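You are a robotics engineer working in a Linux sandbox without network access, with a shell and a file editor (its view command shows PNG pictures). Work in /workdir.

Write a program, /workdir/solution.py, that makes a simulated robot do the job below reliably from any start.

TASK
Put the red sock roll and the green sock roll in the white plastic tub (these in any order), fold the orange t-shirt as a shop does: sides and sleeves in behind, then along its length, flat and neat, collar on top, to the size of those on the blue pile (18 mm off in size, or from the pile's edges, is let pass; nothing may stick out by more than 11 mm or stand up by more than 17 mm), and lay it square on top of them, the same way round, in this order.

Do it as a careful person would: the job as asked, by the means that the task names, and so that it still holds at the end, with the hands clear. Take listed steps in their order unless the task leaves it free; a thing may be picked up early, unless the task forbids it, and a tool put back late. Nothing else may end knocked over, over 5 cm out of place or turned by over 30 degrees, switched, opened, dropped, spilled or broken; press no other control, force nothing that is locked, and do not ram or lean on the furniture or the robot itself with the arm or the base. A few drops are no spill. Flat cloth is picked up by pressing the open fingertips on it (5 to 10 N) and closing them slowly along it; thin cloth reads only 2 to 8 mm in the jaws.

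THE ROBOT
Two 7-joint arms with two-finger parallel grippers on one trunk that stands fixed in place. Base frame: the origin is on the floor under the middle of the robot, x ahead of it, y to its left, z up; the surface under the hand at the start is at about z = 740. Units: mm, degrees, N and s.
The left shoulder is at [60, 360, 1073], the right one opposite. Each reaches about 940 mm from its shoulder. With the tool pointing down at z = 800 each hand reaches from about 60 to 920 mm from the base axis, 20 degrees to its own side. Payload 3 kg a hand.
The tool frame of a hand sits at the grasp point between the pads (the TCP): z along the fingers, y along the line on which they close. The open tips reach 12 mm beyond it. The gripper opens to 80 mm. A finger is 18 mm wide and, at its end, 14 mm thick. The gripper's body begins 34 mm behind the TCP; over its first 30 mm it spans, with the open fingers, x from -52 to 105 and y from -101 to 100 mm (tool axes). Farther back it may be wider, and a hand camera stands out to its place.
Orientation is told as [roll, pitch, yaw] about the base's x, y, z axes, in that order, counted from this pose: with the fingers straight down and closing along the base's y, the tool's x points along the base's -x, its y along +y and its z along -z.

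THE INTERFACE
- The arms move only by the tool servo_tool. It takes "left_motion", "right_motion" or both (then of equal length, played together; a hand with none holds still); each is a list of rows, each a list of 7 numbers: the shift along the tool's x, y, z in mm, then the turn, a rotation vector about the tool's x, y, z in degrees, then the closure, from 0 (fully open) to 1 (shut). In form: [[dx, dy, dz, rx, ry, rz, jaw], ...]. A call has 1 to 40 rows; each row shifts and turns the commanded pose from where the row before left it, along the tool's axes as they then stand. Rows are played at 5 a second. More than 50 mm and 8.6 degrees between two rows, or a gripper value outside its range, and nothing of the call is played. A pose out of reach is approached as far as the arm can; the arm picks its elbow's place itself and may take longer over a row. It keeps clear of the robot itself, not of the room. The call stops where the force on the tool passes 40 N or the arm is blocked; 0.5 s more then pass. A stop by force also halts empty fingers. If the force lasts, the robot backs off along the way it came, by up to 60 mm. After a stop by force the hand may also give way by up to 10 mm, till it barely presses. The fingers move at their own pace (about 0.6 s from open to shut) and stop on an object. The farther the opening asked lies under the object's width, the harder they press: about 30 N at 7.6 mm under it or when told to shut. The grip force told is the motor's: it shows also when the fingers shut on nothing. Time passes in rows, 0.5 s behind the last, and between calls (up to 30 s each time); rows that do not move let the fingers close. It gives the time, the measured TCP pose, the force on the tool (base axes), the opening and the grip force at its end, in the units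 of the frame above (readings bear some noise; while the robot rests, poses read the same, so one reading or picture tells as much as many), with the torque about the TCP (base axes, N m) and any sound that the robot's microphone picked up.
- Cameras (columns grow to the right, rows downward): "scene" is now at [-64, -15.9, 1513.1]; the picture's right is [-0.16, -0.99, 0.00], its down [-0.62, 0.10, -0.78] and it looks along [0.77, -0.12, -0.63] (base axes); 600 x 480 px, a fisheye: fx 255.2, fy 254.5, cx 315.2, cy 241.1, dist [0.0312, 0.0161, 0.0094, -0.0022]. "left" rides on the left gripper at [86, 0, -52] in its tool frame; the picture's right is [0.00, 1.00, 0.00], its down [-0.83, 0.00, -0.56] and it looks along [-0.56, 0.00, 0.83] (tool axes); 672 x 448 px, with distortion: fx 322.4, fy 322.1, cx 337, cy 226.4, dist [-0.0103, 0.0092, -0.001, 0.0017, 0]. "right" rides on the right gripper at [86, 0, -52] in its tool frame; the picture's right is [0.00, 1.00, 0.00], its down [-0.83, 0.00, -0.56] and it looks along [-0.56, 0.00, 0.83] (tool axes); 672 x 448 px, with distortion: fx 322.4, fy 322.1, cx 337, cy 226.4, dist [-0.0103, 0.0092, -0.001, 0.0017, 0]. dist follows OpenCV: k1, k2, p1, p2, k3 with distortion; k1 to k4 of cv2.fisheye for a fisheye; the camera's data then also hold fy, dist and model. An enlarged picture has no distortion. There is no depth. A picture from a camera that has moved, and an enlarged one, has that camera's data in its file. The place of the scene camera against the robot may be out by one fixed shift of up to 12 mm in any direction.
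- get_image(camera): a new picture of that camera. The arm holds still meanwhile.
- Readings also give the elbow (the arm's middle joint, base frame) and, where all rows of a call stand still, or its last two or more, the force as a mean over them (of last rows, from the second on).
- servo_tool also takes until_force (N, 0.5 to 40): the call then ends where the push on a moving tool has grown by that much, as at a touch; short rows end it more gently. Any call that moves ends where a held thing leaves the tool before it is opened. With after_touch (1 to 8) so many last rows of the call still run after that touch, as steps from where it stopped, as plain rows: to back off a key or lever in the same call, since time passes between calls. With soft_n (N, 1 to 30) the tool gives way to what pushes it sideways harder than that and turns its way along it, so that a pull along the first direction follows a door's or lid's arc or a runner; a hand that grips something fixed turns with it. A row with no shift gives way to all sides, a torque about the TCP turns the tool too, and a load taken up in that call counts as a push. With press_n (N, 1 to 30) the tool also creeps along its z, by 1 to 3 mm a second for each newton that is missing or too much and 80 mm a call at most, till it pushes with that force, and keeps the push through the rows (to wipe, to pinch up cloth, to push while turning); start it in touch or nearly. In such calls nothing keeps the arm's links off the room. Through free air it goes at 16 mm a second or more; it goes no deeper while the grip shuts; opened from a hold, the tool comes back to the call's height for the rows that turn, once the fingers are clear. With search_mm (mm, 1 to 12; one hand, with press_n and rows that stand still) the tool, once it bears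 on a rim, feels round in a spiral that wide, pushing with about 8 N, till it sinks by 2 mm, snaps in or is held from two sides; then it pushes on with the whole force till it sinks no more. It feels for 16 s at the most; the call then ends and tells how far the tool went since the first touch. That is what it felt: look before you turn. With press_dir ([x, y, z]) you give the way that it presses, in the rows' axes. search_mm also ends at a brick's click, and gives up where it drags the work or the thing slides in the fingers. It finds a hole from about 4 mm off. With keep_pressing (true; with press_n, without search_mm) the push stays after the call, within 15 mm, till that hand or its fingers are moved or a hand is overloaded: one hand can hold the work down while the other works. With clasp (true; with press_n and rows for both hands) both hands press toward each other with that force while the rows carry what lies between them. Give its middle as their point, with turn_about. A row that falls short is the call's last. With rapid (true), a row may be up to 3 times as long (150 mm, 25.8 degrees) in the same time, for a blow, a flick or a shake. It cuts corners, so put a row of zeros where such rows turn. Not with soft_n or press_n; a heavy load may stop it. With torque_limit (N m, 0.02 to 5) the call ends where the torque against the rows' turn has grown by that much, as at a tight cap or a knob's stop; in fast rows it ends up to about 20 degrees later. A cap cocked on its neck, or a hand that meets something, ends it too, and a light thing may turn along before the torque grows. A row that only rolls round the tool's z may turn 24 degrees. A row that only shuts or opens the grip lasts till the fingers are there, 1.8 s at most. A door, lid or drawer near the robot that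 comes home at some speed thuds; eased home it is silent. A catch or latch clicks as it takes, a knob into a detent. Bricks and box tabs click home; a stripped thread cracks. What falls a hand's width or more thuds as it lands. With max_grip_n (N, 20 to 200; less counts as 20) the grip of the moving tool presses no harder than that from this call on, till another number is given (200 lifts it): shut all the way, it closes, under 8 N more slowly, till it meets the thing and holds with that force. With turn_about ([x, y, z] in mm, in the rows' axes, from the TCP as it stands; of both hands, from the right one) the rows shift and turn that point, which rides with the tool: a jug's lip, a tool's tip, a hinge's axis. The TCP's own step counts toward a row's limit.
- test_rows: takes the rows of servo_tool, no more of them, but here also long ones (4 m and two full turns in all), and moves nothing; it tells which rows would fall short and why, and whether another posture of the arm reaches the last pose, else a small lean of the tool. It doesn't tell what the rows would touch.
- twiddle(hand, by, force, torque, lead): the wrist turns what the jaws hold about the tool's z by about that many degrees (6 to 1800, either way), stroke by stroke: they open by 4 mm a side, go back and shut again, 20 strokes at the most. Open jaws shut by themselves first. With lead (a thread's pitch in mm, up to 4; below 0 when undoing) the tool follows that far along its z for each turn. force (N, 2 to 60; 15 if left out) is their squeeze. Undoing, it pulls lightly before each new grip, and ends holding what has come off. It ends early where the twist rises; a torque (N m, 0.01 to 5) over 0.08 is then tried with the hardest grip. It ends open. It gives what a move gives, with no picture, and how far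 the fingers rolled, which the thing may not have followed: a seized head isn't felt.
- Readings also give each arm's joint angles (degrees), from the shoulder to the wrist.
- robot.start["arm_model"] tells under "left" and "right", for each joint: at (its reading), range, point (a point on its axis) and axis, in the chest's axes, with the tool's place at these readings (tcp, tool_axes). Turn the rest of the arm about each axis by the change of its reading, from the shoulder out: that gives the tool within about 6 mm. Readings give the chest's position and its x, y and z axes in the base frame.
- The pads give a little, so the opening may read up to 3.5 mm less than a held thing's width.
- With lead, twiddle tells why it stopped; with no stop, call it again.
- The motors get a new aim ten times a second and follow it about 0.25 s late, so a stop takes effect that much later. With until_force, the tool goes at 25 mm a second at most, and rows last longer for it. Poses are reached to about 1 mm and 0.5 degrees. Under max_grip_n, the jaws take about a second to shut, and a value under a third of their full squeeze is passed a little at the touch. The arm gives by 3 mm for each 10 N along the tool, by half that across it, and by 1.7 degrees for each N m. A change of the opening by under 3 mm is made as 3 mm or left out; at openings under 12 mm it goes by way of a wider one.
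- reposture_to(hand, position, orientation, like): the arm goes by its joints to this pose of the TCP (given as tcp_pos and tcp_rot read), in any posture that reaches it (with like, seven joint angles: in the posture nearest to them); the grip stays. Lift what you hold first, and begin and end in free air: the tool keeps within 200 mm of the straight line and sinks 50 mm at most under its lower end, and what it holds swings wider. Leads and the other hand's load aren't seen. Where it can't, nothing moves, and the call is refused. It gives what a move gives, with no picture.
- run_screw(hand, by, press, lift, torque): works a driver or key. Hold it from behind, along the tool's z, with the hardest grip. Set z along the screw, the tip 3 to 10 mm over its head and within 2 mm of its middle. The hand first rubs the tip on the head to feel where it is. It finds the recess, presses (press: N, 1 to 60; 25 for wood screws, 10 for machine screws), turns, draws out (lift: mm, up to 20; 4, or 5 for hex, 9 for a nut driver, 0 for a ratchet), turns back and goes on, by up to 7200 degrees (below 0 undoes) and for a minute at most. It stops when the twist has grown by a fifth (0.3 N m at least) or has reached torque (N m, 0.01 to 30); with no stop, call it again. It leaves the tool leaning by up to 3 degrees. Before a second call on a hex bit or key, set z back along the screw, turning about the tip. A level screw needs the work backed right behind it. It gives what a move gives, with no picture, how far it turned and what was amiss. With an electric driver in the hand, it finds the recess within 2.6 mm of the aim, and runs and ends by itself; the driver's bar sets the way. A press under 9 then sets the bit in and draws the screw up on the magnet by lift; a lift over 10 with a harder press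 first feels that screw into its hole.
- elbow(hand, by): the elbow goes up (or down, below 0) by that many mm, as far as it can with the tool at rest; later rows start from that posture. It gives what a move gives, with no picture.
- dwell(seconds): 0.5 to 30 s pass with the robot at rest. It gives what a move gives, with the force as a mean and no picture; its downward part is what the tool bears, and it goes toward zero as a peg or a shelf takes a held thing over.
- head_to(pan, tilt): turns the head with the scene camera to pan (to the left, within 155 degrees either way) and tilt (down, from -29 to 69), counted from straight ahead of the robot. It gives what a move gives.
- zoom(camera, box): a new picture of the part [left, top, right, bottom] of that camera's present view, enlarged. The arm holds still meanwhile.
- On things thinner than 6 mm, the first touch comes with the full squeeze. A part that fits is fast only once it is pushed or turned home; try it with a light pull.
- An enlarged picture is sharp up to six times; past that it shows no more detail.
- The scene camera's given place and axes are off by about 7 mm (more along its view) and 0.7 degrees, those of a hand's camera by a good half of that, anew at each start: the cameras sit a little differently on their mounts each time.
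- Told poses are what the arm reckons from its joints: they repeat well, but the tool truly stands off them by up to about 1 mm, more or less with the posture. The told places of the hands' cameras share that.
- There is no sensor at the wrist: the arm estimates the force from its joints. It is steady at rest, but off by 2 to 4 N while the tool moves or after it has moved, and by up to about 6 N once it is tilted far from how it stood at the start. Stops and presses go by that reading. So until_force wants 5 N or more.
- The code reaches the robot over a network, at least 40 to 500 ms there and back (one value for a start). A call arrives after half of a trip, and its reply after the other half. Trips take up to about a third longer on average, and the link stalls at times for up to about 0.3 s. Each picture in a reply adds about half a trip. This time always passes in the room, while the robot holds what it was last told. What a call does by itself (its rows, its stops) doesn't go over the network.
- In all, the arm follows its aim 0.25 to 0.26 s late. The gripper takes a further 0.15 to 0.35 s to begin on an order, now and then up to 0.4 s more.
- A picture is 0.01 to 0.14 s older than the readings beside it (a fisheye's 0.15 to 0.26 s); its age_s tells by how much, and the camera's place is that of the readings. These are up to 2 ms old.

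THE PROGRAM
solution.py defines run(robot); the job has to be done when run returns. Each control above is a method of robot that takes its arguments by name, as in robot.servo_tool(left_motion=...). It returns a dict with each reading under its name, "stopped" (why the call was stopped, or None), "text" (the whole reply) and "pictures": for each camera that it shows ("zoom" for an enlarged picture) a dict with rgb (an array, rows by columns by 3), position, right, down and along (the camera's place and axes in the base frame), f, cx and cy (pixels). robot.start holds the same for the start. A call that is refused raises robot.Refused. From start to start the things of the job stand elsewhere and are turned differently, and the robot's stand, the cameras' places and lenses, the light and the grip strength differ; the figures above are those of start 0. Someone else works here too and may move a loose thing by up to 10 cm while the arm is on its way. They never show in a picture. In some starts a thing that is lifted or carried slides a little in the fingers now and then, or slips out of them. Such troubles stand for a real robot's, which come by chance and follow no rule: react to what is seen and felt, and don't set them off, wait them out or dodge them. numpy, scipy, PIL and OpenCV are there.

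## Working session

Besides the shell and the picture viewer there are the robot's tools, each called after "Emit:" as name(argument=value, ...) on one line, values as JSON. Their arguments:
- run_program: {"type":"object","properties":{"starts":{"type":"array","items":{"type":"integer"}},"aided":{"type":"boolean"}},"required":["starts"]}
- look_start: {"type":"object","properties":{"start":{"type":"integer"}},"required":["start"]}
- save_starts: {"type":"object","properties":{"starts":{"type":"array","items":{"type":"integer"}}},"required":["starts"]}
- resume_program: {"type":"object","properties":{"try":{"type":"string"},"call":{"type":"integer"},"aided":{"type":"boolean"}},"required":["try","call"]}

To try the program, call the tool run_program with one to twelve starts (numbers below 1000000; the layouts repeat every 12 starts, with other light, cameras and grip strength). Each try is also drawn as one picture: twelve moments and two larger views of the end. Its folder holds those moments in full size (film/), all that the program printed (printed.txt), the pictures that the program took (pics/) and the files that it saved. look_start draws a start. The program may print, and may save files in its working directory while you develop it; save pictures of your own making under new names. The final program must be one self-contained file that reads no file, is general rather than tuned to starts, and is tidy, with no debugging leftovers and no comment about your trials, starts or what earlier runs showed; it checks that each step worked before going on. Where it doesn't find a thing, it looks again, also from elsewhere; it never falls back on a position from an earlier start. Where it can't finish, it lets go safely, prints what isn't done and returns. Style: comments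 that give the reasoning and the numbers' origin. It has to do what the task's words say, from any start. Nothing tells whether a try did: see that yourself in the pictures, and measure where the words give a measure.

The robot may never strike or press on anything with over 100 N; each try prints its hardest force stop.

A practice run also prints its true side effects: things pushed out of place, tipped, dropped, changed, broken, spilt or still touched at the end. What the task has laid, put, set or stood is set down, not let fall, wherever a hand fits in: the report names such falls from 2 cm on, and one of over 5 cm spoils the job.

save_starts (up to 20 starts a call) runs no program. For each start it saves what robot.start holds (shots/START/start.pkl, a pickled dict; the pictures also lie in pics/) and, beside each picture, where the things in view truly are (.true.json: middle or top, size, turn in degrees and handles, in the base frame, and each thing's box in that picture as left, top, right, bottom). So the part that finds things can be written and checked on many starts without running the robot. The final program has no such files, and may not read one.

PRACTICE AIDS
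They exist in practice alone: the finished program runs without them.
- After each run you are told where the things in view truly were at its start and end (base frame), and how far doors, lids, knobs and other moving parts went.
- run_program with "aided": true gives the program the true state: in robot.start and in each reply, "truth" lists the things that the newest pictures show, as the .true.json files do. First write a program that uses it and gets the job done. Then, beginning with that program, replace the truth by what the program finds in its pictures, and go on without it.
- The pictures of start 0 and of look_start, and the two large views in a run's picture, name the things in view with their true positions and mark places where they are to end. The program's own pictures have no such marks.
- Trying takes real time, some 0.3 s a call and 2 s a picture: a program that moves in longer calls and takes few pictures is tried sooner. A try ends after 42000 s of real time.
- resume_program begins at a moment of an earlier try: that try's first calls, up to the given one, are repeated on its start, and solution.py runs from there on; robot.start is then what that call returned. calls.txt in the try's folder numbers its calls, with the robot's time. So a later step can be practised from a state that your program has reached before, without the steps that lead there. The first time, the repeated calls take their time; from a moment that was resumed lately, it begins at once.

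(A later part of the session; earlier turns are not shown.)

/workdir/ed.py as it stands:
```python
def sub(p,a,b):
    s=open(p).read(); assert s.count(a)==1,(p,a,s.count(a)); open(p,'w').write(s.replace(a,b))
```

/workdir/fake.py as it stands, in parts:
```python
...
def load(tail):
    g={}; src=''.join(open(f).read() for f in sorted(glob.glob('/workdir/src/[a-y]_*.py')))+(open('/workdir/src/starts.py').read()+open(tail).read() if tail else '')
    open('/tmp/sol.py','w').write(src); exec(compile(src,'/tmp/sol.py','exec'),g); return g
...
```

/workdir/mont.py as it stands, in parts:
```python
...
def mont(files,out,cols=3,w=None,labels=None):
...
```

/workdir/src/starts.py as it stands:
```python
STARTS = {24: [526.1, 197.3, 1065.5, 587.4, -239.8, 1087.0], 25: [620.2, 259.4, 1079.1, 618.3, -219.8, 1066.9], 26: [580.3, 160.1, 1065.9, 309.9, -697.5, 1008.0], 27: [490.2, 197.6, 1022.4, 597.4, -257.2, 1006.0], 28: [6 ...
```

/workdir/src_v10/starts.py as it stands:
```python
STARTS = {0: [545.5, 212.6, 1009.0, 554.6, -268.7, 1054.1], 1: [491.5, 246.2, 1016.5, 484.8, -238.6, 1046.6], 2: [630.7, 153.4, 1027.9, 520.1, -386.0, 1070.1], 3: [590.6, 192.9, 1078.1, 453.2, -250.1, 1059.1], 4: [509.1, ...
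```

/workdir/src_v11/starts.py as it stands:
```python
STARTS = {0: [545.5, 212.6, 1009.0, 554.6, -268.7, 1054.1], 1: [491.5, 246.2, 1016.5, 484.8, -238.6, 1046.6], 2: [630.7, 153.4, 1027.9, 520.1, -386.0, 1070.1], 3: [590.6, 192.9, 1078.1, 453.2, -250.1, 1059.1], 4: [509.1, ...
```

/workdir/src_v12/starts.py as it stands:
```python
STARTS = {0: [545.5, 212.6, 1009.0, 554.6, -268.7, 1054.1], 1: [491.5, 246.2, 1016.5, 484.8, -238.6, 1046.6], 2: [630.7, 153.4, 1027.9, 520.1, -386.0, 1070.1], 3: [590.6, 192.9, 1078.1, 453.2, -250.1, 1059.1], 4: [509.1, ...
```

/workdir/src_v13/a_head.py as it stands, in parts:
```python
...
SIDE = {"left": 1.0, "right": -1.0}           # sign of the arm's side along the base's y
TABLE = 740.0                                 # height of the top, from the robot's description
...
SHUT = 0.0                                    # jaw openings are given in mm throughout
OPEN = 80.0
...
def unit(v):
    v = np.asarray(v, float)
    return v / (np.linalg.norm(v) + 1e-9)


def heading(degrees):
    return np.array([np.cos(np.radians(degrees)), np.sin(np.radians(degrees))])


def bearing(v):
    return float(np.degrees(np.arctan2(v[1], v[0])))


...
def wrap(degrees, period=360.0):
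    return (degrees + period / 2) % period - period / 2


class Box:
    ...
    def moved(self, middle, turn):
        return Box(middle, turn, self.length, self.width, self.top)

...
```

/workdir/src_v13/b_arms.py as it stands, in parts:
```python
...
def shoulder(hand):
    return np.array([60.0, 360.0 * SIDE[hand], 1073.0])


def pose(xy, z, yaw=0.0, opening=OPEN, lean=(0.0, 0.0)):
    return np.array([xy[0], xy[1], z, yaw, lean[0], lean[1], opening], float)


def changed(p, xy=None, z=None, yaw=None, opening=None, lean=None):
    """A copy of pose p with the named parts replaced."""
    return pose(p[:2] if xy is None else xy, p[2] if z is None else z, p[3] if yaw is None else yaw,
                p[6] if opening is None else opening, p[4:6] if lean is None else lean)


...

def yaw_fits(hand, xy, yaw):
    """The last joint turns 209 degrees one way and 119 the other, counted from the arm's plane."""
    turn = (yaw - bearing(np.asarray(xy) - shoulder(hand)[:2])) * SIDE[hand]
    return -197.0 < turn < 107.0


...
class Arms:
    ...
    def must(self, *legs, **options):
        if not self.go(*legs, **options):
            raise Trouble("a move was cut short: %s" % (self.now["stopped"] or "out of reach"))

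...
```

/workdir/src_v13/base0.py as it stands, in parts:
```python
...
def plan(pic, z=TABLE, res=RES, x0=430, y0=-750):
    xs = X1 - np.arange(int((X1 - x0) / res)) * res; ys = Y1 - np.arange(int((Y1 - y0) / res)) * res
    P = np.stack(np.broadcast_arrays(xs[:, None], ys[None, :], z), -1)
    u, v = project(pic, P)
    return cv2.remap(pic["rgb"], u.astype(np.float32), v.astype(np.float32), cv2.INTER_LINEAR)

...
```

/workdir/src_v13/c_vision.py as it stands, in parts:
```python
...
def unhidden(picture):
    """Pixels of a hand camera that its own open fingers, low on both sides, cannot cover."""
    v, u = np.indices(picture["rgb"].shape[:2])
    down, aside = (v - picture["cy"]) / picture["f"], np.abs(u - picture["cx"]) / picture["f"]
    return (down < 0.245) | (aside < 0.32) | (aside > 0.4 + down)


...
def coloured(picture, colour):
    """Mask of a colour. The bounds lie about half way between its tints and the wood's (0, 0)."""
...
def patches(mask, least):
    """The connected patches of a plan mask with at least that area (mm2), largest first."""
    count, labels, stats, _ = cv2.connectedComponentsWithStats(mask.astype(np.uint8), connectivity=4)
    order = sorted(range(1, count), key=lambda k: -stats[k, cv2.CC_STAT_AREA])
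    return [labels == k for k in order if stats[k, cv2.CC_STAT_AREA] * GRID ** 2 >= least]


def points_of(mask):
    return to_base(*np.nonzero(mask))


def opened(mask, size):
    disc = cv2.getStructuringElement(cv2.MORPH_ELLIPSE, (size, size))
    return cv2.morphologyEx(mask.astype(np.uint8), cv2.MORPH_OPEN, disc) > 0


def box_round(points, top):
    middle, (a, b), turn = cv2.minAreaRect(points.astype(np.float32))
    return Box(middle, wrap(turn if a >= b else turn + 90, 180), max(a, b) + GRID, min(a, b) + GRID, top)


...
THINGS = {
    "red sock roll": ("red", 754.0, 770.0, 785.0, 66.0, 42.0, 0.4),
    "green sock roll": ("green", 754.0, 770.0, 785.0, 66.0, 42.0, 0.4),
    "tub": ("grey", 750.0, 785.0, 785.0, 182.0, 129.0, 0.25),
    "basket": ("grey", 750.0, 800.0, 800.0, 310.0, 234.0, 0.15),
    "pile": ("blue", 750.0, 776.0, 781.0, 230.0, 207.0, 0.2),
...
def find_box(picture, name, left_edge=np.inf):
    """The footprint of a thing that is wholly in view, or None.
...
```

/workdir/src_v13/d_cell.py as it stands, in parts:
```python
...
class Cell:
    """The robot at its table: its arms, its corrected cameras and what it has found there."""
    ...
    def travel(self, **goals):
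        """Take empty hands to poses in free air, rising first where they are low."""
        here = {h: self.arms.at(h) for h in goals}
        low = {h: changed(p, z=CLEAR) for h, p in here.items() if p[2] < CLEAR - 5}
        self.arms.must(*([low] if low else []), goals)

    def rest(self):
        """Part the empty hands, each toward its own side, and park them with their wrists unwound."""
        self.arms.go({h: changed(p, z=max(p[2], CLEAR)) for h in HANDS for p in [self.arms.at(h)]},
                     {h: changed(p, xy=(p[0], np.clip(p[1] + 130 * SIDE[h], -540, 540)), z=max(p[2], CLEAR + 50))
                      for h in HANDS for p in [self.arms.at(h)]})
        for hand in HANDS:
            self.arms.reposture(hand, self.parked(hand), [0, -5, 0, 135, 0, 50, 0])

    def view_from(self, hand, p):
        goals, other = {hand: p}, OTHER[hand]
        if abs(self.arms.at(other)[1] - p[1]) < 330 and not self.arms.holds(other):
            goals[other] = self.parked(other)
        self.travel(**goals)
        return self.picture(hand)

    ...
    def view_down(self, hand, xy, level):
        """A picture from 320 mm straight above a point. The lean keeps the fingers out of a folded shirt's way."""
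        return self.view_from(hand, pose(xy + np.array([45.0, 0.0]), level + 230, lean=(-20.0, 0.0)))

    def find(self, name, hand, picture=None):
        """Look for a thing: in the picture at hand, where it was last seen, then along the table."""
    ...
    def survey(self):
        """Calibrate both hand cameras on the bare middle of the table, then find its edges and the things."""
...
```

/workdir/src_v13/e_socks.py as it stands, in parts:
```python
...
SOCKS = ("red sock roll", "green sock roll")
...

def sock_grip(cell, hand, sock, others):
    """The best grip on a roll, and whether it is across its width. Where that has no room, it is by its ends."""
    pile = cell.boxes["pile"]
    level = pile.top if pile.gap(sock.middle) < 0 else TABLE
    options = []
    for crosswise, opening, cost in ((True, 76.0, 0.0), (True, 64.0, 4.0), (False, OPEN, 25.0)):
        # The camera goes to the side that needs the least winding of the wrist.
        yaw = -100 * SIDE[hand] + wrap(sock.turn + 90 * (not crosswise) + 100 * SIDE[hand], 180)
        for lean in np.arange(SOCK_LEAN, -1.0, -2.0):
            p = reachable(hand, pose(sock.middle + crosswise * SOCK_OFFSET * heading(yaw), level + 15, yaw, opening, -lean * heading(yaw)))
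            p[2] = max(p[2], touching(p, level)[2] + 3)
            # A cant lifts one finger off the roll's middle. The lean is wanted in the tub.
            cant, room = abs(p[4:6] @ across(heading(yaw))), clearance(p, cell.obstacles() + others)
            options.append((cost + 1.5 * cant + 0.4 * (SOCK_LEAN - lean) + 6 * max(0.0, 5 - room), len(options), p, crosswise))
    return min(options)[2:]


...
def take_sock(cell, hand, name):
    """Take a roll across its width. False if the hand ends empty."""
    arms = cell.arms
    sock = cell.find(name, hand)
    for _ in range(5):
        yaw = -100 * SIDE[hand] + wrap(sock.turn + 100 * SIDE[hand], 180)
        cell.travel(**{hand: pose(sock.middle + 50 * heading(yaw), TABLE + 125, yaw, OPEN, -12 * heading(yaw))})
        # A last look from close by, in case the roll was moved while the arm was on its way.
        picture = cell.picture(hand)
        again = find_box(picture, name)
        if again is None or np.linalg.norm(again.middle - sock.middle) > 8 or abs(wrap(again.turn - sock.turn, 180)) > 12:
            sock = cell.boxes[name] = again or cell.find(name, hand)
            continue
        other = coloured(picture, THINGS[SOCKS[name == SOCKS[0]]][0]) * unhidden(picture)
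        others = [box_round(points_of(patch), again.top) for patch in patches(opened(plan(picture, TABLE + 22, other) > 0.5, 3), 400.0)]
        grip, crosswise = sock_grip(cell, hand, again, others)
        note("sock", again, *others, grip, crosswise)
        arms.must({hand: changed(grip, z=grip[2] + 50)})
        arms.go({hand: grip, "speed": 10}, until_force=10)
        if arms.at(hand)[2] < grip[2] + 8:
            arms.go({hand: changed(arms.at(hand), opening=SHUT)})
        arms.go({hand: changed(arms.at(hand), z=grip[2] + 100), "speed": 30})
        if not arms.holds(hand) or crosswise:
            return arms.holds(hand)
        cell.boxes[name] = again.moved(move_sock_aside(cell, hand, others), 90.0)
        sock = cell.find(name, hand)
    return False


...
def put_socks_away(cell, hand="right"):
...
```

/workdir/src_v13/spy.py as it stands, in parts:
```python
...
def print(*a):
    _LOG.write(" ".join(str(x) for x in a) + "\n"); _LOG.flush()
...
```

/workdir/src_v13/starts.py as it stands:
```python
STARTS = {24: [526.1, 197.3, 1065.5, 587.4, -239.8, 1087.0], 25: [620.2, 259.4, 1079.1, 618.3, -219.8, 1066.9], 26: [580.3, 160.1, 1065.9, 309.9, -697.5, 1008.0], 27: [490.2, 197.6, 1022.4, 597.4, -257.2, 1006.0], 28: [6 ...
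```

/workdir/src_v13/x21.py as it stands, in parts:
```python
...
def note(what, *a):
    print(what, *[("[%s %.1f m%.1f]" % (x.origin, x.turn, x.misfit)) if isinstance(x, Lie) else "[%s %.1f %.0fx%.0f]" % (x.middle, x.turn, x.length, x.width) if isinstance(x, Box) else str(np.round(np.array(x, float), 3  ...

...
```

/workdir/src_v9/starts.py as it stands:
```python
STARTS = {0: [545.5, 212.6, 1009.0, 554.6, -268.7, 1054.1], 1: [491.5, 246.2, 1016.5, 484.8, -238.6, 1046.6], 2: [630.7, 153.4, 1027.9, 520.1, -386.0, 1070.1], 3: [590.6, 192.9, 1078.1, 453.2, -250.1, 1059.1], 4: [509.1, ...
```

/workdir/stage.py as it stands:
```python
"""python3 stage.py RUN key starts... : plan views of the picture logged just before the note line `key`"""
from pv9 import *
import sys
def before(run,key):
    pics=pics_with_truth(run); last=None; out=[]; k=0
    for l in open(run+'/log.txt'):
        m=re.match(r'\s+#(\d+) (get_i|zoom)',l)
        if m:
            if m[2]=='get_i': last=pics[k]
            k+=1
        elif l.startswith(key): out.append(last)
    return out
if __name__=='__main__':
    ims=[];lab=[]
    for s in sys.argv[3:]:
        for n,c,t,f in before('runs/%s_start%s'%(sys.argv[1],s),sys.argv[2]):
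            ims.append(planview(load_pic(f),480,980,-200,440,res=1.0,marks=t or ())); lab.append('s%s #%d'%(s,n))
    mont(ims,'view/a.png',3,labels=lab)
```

View /workdir/view/a.png

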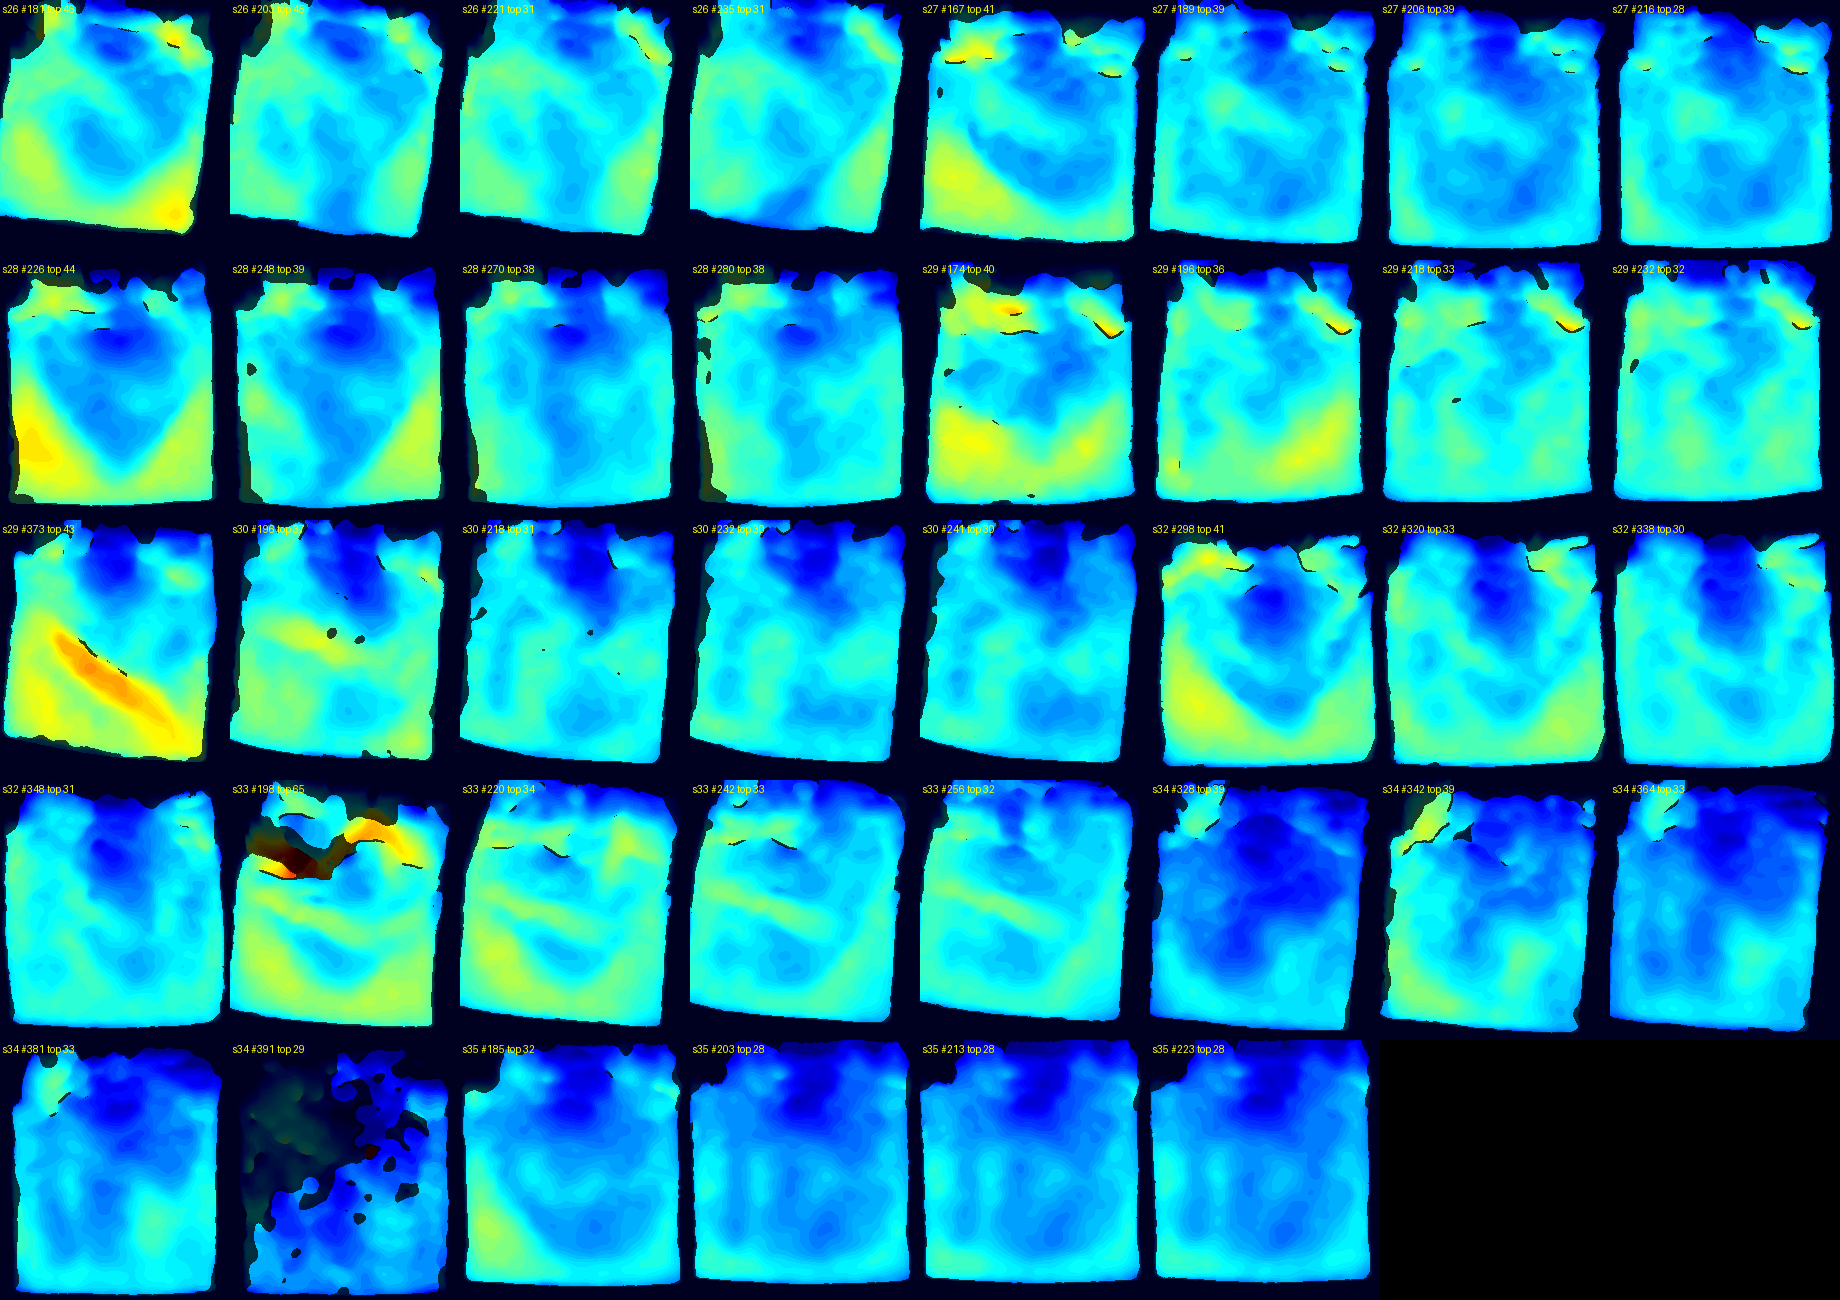

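```bash
cd /workdir && cat > t_st5.py <<'EOF'
from packet import *
import pickle
C=pickle.load(open('st_027.pkl','rb'))
ims=[];lab=[]
for s,n,pics,b,t in C:
    if (int(s),n) in ((26,203),(27,189),(28,280),(27,216)):
        for p in pics:
            m=b['middle']
            u,v=g['project'](p,np.array([m[0]+90,m[1],805.]))
            u,v=int(u),int(v)
            im=p['rgb'][max(v-50,0):v+50,max(u-130,0):u+130][::-1,::-1]
            ims.append(cv2.resize(im,None,fx=2.4,fy=2.4,interpolation=cv2.INTER_CUBIC)); lab.append('s%s #%d top %d'%(s,n,t))
mont(ims,'view/a.png',3,labels=lab)
EOF
python3 t_st5.py
```

```text
(no output)
```

View /workdir/view/a.png

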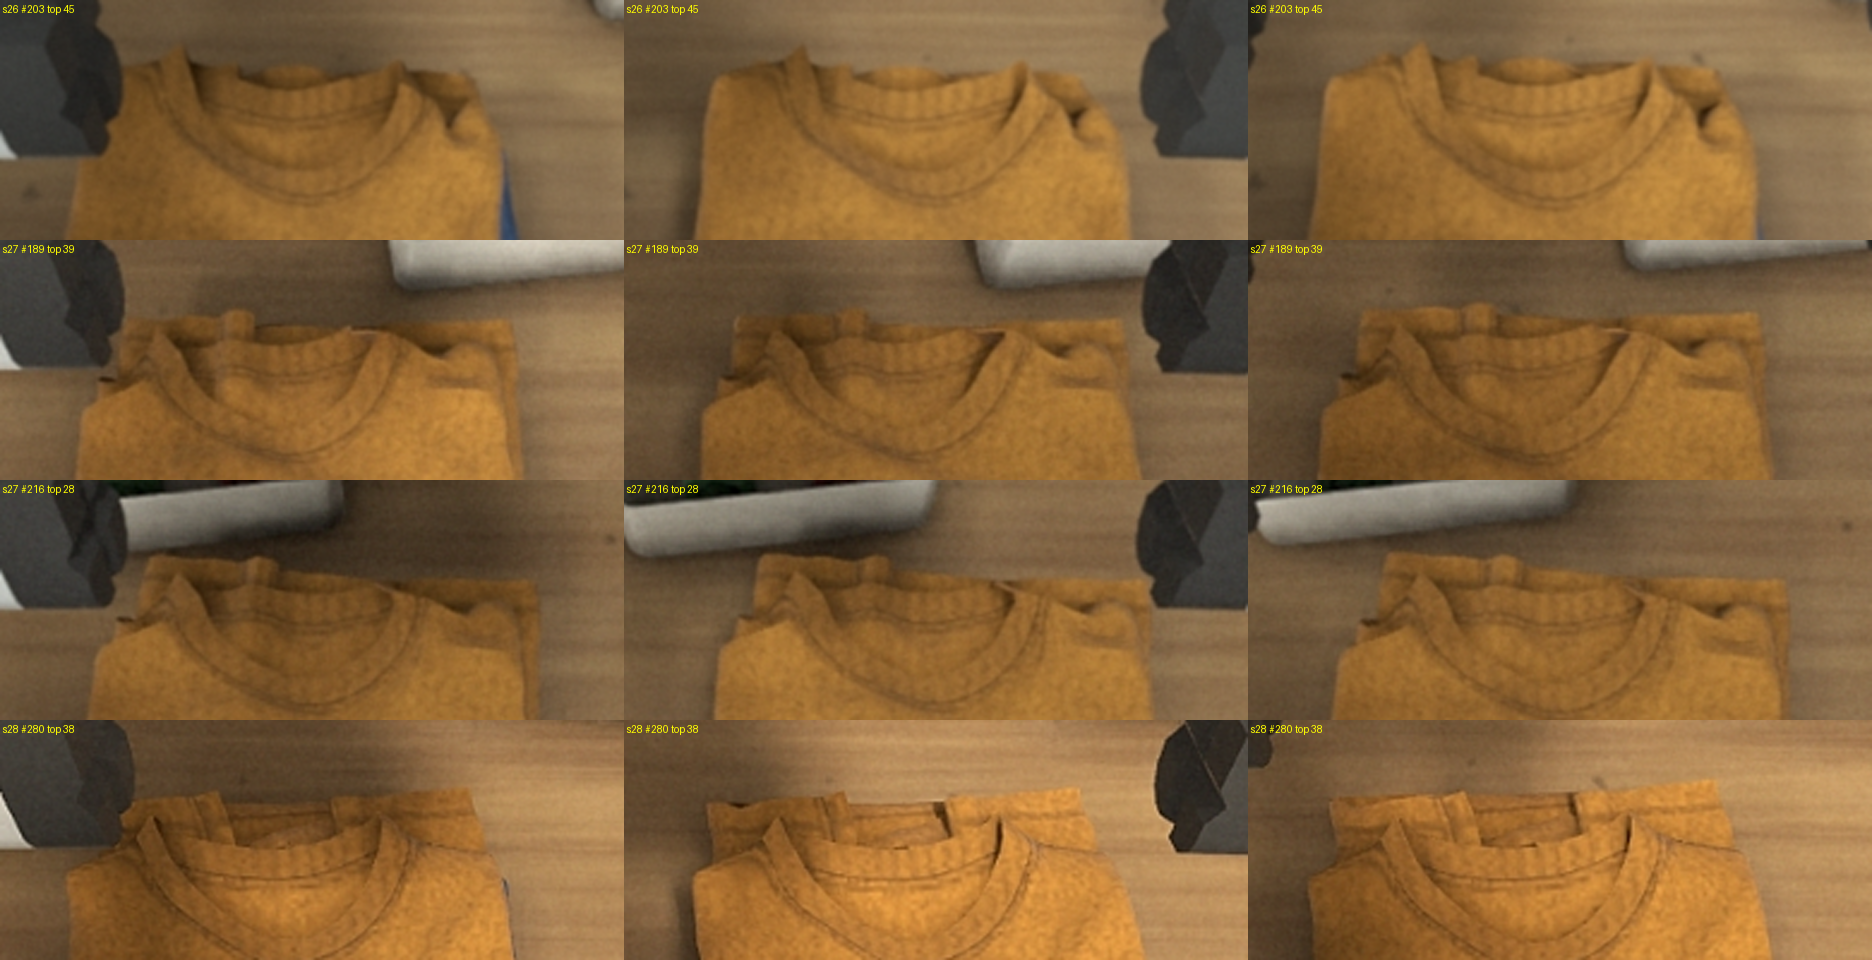

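```bash
cd /workdir && cat ed.py; cat build.sh; cat > e1.py <<'EOF'
from ed import sub
sub('src/e_socks.py','''        yaw = -100 * SIDE[hand] + wrap(sock.turn + 100 * SIDE[hand], 180)
        cell.travel(**{hand: pose(sock.middle + 50 * heading(yaw), TABLE + 125, yaw, OPEN, -12 * heading(yaw))})
        # A last look from close by, in case the roll was moved while the arm was on its way.
        picture = cell.picture(hand)
        again = find_box(picture, name)
        if again is None or np.linalg.norm(again.middle - sock.middle) > 8 or abs(wrap(again.turn - sock.turn, 180)) > 12:
            sock = cell.boxes[name] = again or cell.find(name, hand)
            continue
        other = coloured(picture, THINGS[SOCKS[name == SOCKS[0]]][0]) * unhidden(picture)
        others = [box_round(points_of(patch), again.top) for patch in patches(opened(plan(picture, TABLE + 22, other) > 0.5, 3), 400.0)]
        grip, crosswise = sock_grip(cell, hand, again, others)
        note("sock", again, *others, grip, crosswise)
        arms.must({hand: changed(grip, z=grip[2] + 50)})
''','''        # A last look from close by, in case the roll was moved while the arm was on its way.
        out = unit(sock.middle - shoulder(hand)[:2])
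        picture = cell.view_from(hand, pose(sock.middle - 70 * out, TABLE + 190, bearing(out)))
        before, sock = sock, cell.find(name, hand, picture)
        if np.linalg.norm(sock.middle - before.middle) > 30:
            continue
        other = coloured(picture, THINGS[SOCKS[name == SOCKS[0]]][0]) * unhidden(picture)
        others = [box_round(points_of(patch), sock.top) for patch in patches(opened(plan(picture, TABLE + 22, other) > 0.5, 3), 400.0)]
        grip, crosswise = sock_grip(cell, hand, sock, others)
        note("sock", sock, *others, grip, crosswise)
        arms.must({hand: changed(grip, z=grip[2] + 110)}, {hand: changed(grip, z=grip[2] + 50)})
''')
sub('src/e_socks.py','again.moved(move_sock_aside','sock.moved(move_sock_aside')
EOF
python3 e1.py; ./build.sh src/starts.py src/x21.py; cat > t_sk.py <<'EOF'
from packet import *
Box=g['Box']
class C:
    boxes={'pile':Box((690,-450),0,231,208,781),'tub':Box((930,-330),90,182,129,785)}
    def obstacles(s): return list(s.boxes.values())
np.set_printoptions(precision=0,suppress=True)
for xy in ((860,-98),(890,-98),(800,-50),(820,50),(600,100)):
    for turn in (0,30,60,90,120,150):
        try:
            p,c=g['sock_grip'](C(),'right',Box(xy,turn,66,42,785),[])
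            print(xy,turn,p,c,'cant %.0f'%abs(p[4:6]@g['across'](g['heading'](p[3]))), g['yaw_fits']('right',p[:2],p[3]))
        except Exception as e: print(xy,turn,repr(e))
EOF
python3 t_sk.py; python3 layouts.py 2>/dev/null | head -40
```

```text
def sub(p,a,b):
    s=open(p).read(); assert s.count(a)==1,(p,a,s.count(a)); open(p,'w').write(s.replace(a,b))
#!/bin/sh
# build.sh tail.py [more]  -> dev solution with logging
cd /workdir; cat src/[a-y]_*.py "$@" src/spy.py > solution.py; python3 -m py_compile solution.py
(860, -98) 0 [854. -98. 755. 180.  26.  -0.  76.] True cant 0 True
(860, -98) 30 [865. -95. 755.  30.  21.   1.  76.] True cant 9 True
(860, -98) 60 [860. -98. 755. 150.  24. -12.  80.] False cant 1 True
(860, -98) 90 [860. -98. 755. 180.  26.  -0.  80.] False cant 0 True
(860, -98) 120 [857. -93. 760. 120.  27. -18.  76.] True cant 15 True
(860, -98) 150 [855. -95. 755. 150.  23. -13.  76.] True cant 1 True
(890, -98) 0 [884. -98. 755. 180.  29.   1.  76.] True cant 1 True
(890, -98) 30 [895. -95. 768.  30.  35.   5.  76.] True cant 13 True
(890, -98) 60 [890. -98. 758. 150.  37.  -8.  80.] False cant 11 True
(890, -98) 90 [890. -98. 755. 180.  32.   2.  80.] False cant 2 True
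(890, -98) 120 [887. -93. 770. 120.  38. -10.  76.] True cant 27 True
(890, -98) 150 [885. -95. 756. 150.  35.  -9.  76.] True cant 10 True
(800, -50) 0 [794. -50. 755. 180.  26.  -0.  76.] True cant 0 True
(800, -50) 30 [805. -47. 755.  30.   7.  -1.  76.] True cant 4 True
(800, -50) 60 [803. -45. 755.  60.   6.   2.  76.] True cant 4 True
(800, -50) 90 [800. -44. 755.  90.   6.   0.  76.] True cant 6 True
(800, -50) 120 [797. -45. 755. 120.  17. -21.  76.] True cant 4 True
(800, -50) 150 [795. -47. 755. 150.  23. -13.  76.] True cant 0 True
(820, 50) 0 [814.  50. 755. 180.  28.   1.  76.] True cant 1 True
(820, 50) 30 [825.  53. 757.  30.  27.  14.  76.] True cant 2 True
(820, 50) 60 [823.  55. 761.  60.  26.  13.  76.] True cant 16 True
(820, 50) 90 [820.  50. 755. 180.  30.   2.  80.] False cant 2 True
(820, 50) 120 [820.  50. 755.  30.  24.  12.  80.] False cant 2 True
(820, 50) 150 [815.  53. 759. 150.  36.  -6.  76.] True cant 13 True
(600, 100) 0 [594. 100. 755. 180.  26.  -0.  76.] True cant 0 True
(600, 100) 30 [605. 103. 755.  30. -16.  -8.  76.] True cant 1 True
(600, 100) 60 [603. 105. 755.  60.  -9. -17.  76.] True cant 0 True
(600, 100) 90 [600. 106. 755.  90.  -0. -26.  76.] True cant 0 True
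(600, 100) 120 [597. 105. 755. 120.  13. -23.  76.] True cant 0 True
(600, 100) 150 [595. 103. 755. 150.  23. -13.  76.] True cant 0 True
{"name": "red sock roll", "centre": [627.0, -194.0, 762.0], "size": [64.0, 53.0, 45.0], "yaw": -79.0, "tilt": 0, "foot_top_z": [740.0, 785.0], "box": [325, 269, 343, 283]}
{"name": "tub", "top": [941.0, -318.0, 744.0], "size": [174.0, 119.0], "yaw": -84.0}
{"name": "green sock roll", "centre": [760.0, -197.0, 762.0], "size": [64.0, 53.0, 45.0], "yaw": -99.0, "tilt": 0, "foot_top_z": [740.0, 785.0], "box": [320, 250, 336, 259]}
{"name": "orange t-shirt", "centre": [735.0, 362.0, 769.0], "corners": [[647.0, 482.0, 748.0], [609.0, 359.0, 761.0], [800.0, 261.0, 756.0], [847.0, 357.0, 759.0]], "top_z": 828.0, "own_corners": [[723.0, 277.0, 746.0], [768.0, 355.0, 758.0], [633.0, 356.0, 745.0], [806.0, 336.0, 745.0]], "lies_open": 0.19, "neck": [659.0, 440.0, 747.0], "box": [173, 249, 225, 293]}
{"name": "folded blue t-shirt", "centre": [698.0, -389.0, 771.0], "size": [215.0, 244.0, 21.0], "yaw": -75.0, "tilt": 0, "foot_top_z": [761.0, 781.0], "box": [343, 239, 405, 281]}
{"name": "grey laundry basket", "centre": [733.0, 370.0, 770.0], "size": [230.0, 305.0, 60.0], "yaw": -99.0, "tilt": 0, "foot_top_z": [740.0, 800.0], "box": [161, 245, 235, 303]}
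{"name": "folded blue t-shirt", "centre": [705.0, -393.0, 750.0], "size": [215.0, 244.0, 21.0], "yaw": -77.0, "tilt": 0, "foot_top_z": [740.0, 761.0], "box": [344, 253, 404, 282]}
{"name": "red sock roll", "centre": [627.0, -194.0, 762.0], "size": [64.0, 53.0, 45.0], "yaw": -79.0, "tilt": 0, "foot_top_z": [740.0, 785.0]}
0 red [627, -194, -79] gre [760, -197, -99] tub [941, -318, -84] bas [733, 370, -99] pil [698, -389, -75]
1 red [669, -173, -75] gre [767, -191, -98] tub [917, -275, -90] bas [739, 326, -94] pil [685, -374, -83]
2 red [624, -332, -104] gre [750, -349, -94] tub [936, -455, -86] bas [708, 198, -88] pil [683, -526, -97]
3 red [621, -221, -62] gre [744, -229, -93] tub [927, -335, -83] bas [708, 292, -90] pil [693, -427, -89]
4 red [613, -292, -109] gre [747, -297, -94] tub [947, -403, -96] bas [721, 269, -101] pil [678, -482, -95]
5 red [625, -230, -109] gre [771, -240, -78] tub [920, -368, -102] bas [734, 263, -98] pil [683, -414, -87]
6 red [637, -39, -91] gre [760, -32, -113] tub [935, -177, -83] bas [713, 466, -93] pil [699, -215, -89]
7 red [656, -175, -72] gre [746, -181, -96] tub [940, -283, -90] bas [734, 317, -96] pil [698, -394, -82]
8 red [635, -121, -111] gre [737, -150, -106] tub [943, -264, -96] bas [735, 398, -87] pil [699, -315, -89]
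9 red [640, -228, -105] gre [754, -268, -98] tub [937, -328, -93] bas [720, 309, -85] pil [698, -431, -88]
10 red [655, -141, -112] gre [777, -132, -106] tub [909, -249, -92] bas [719, 414, -81]
11 red [615, -332, -116] gre [757, -322, -107] tub [941, -440, -83] bas [720, 227, -94] pil [681, -510, -89]
```

```bash
cd /workdir && cat > src/x22.py <<'EOF'


def note(what, *a):
    print(what, *[("[%s %.1f m%.1f]" % (x.origin, x.turn, x.misfit)) if isinstance(x, Lie) else "[%s %.1f %.0fx%.0f]" % (x.middle, x.turn, x.length, x.width) if isinstance(x, Box) else str(np.round(np.array(x, float), 3 if np.size(x) == 1 else 0).tolist()) for x in a])

def run(robot):
    cell = Cell(robot)
    cell.survey()
    try:
        put_socks_away(cell)
    except Trouble as t:
        print("FAILED", t)
    cell.rest()
    pile = cell.boxes["pile"]
    cell.view_down("right", pile.middle, pile.top + 40)
    for turn in pile.turn + np.array([-25.0, 0.0, 25.0]):
        cell.view_from("right", pose(pile.middle - 175 * heading(turn), pile.top + 67, turn, OPEN, 55 * heading(turn)))
        note("side", pile)
    cell.travel(right=pose(pile.middle, pile.top + 80, pile.turn, SHUT))
    cell.rest()
    b = cell.boxes["basket"]
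    cell.view_from("left", pose(b.middle - 215 * heading(0), b.top + 50, 0, OPEN, 55 * heading(0)))
    note("heap", b)
    cell.rest()
EOF
./build.sh src/starts.py src/x22.py
```

```text
(no output)
```

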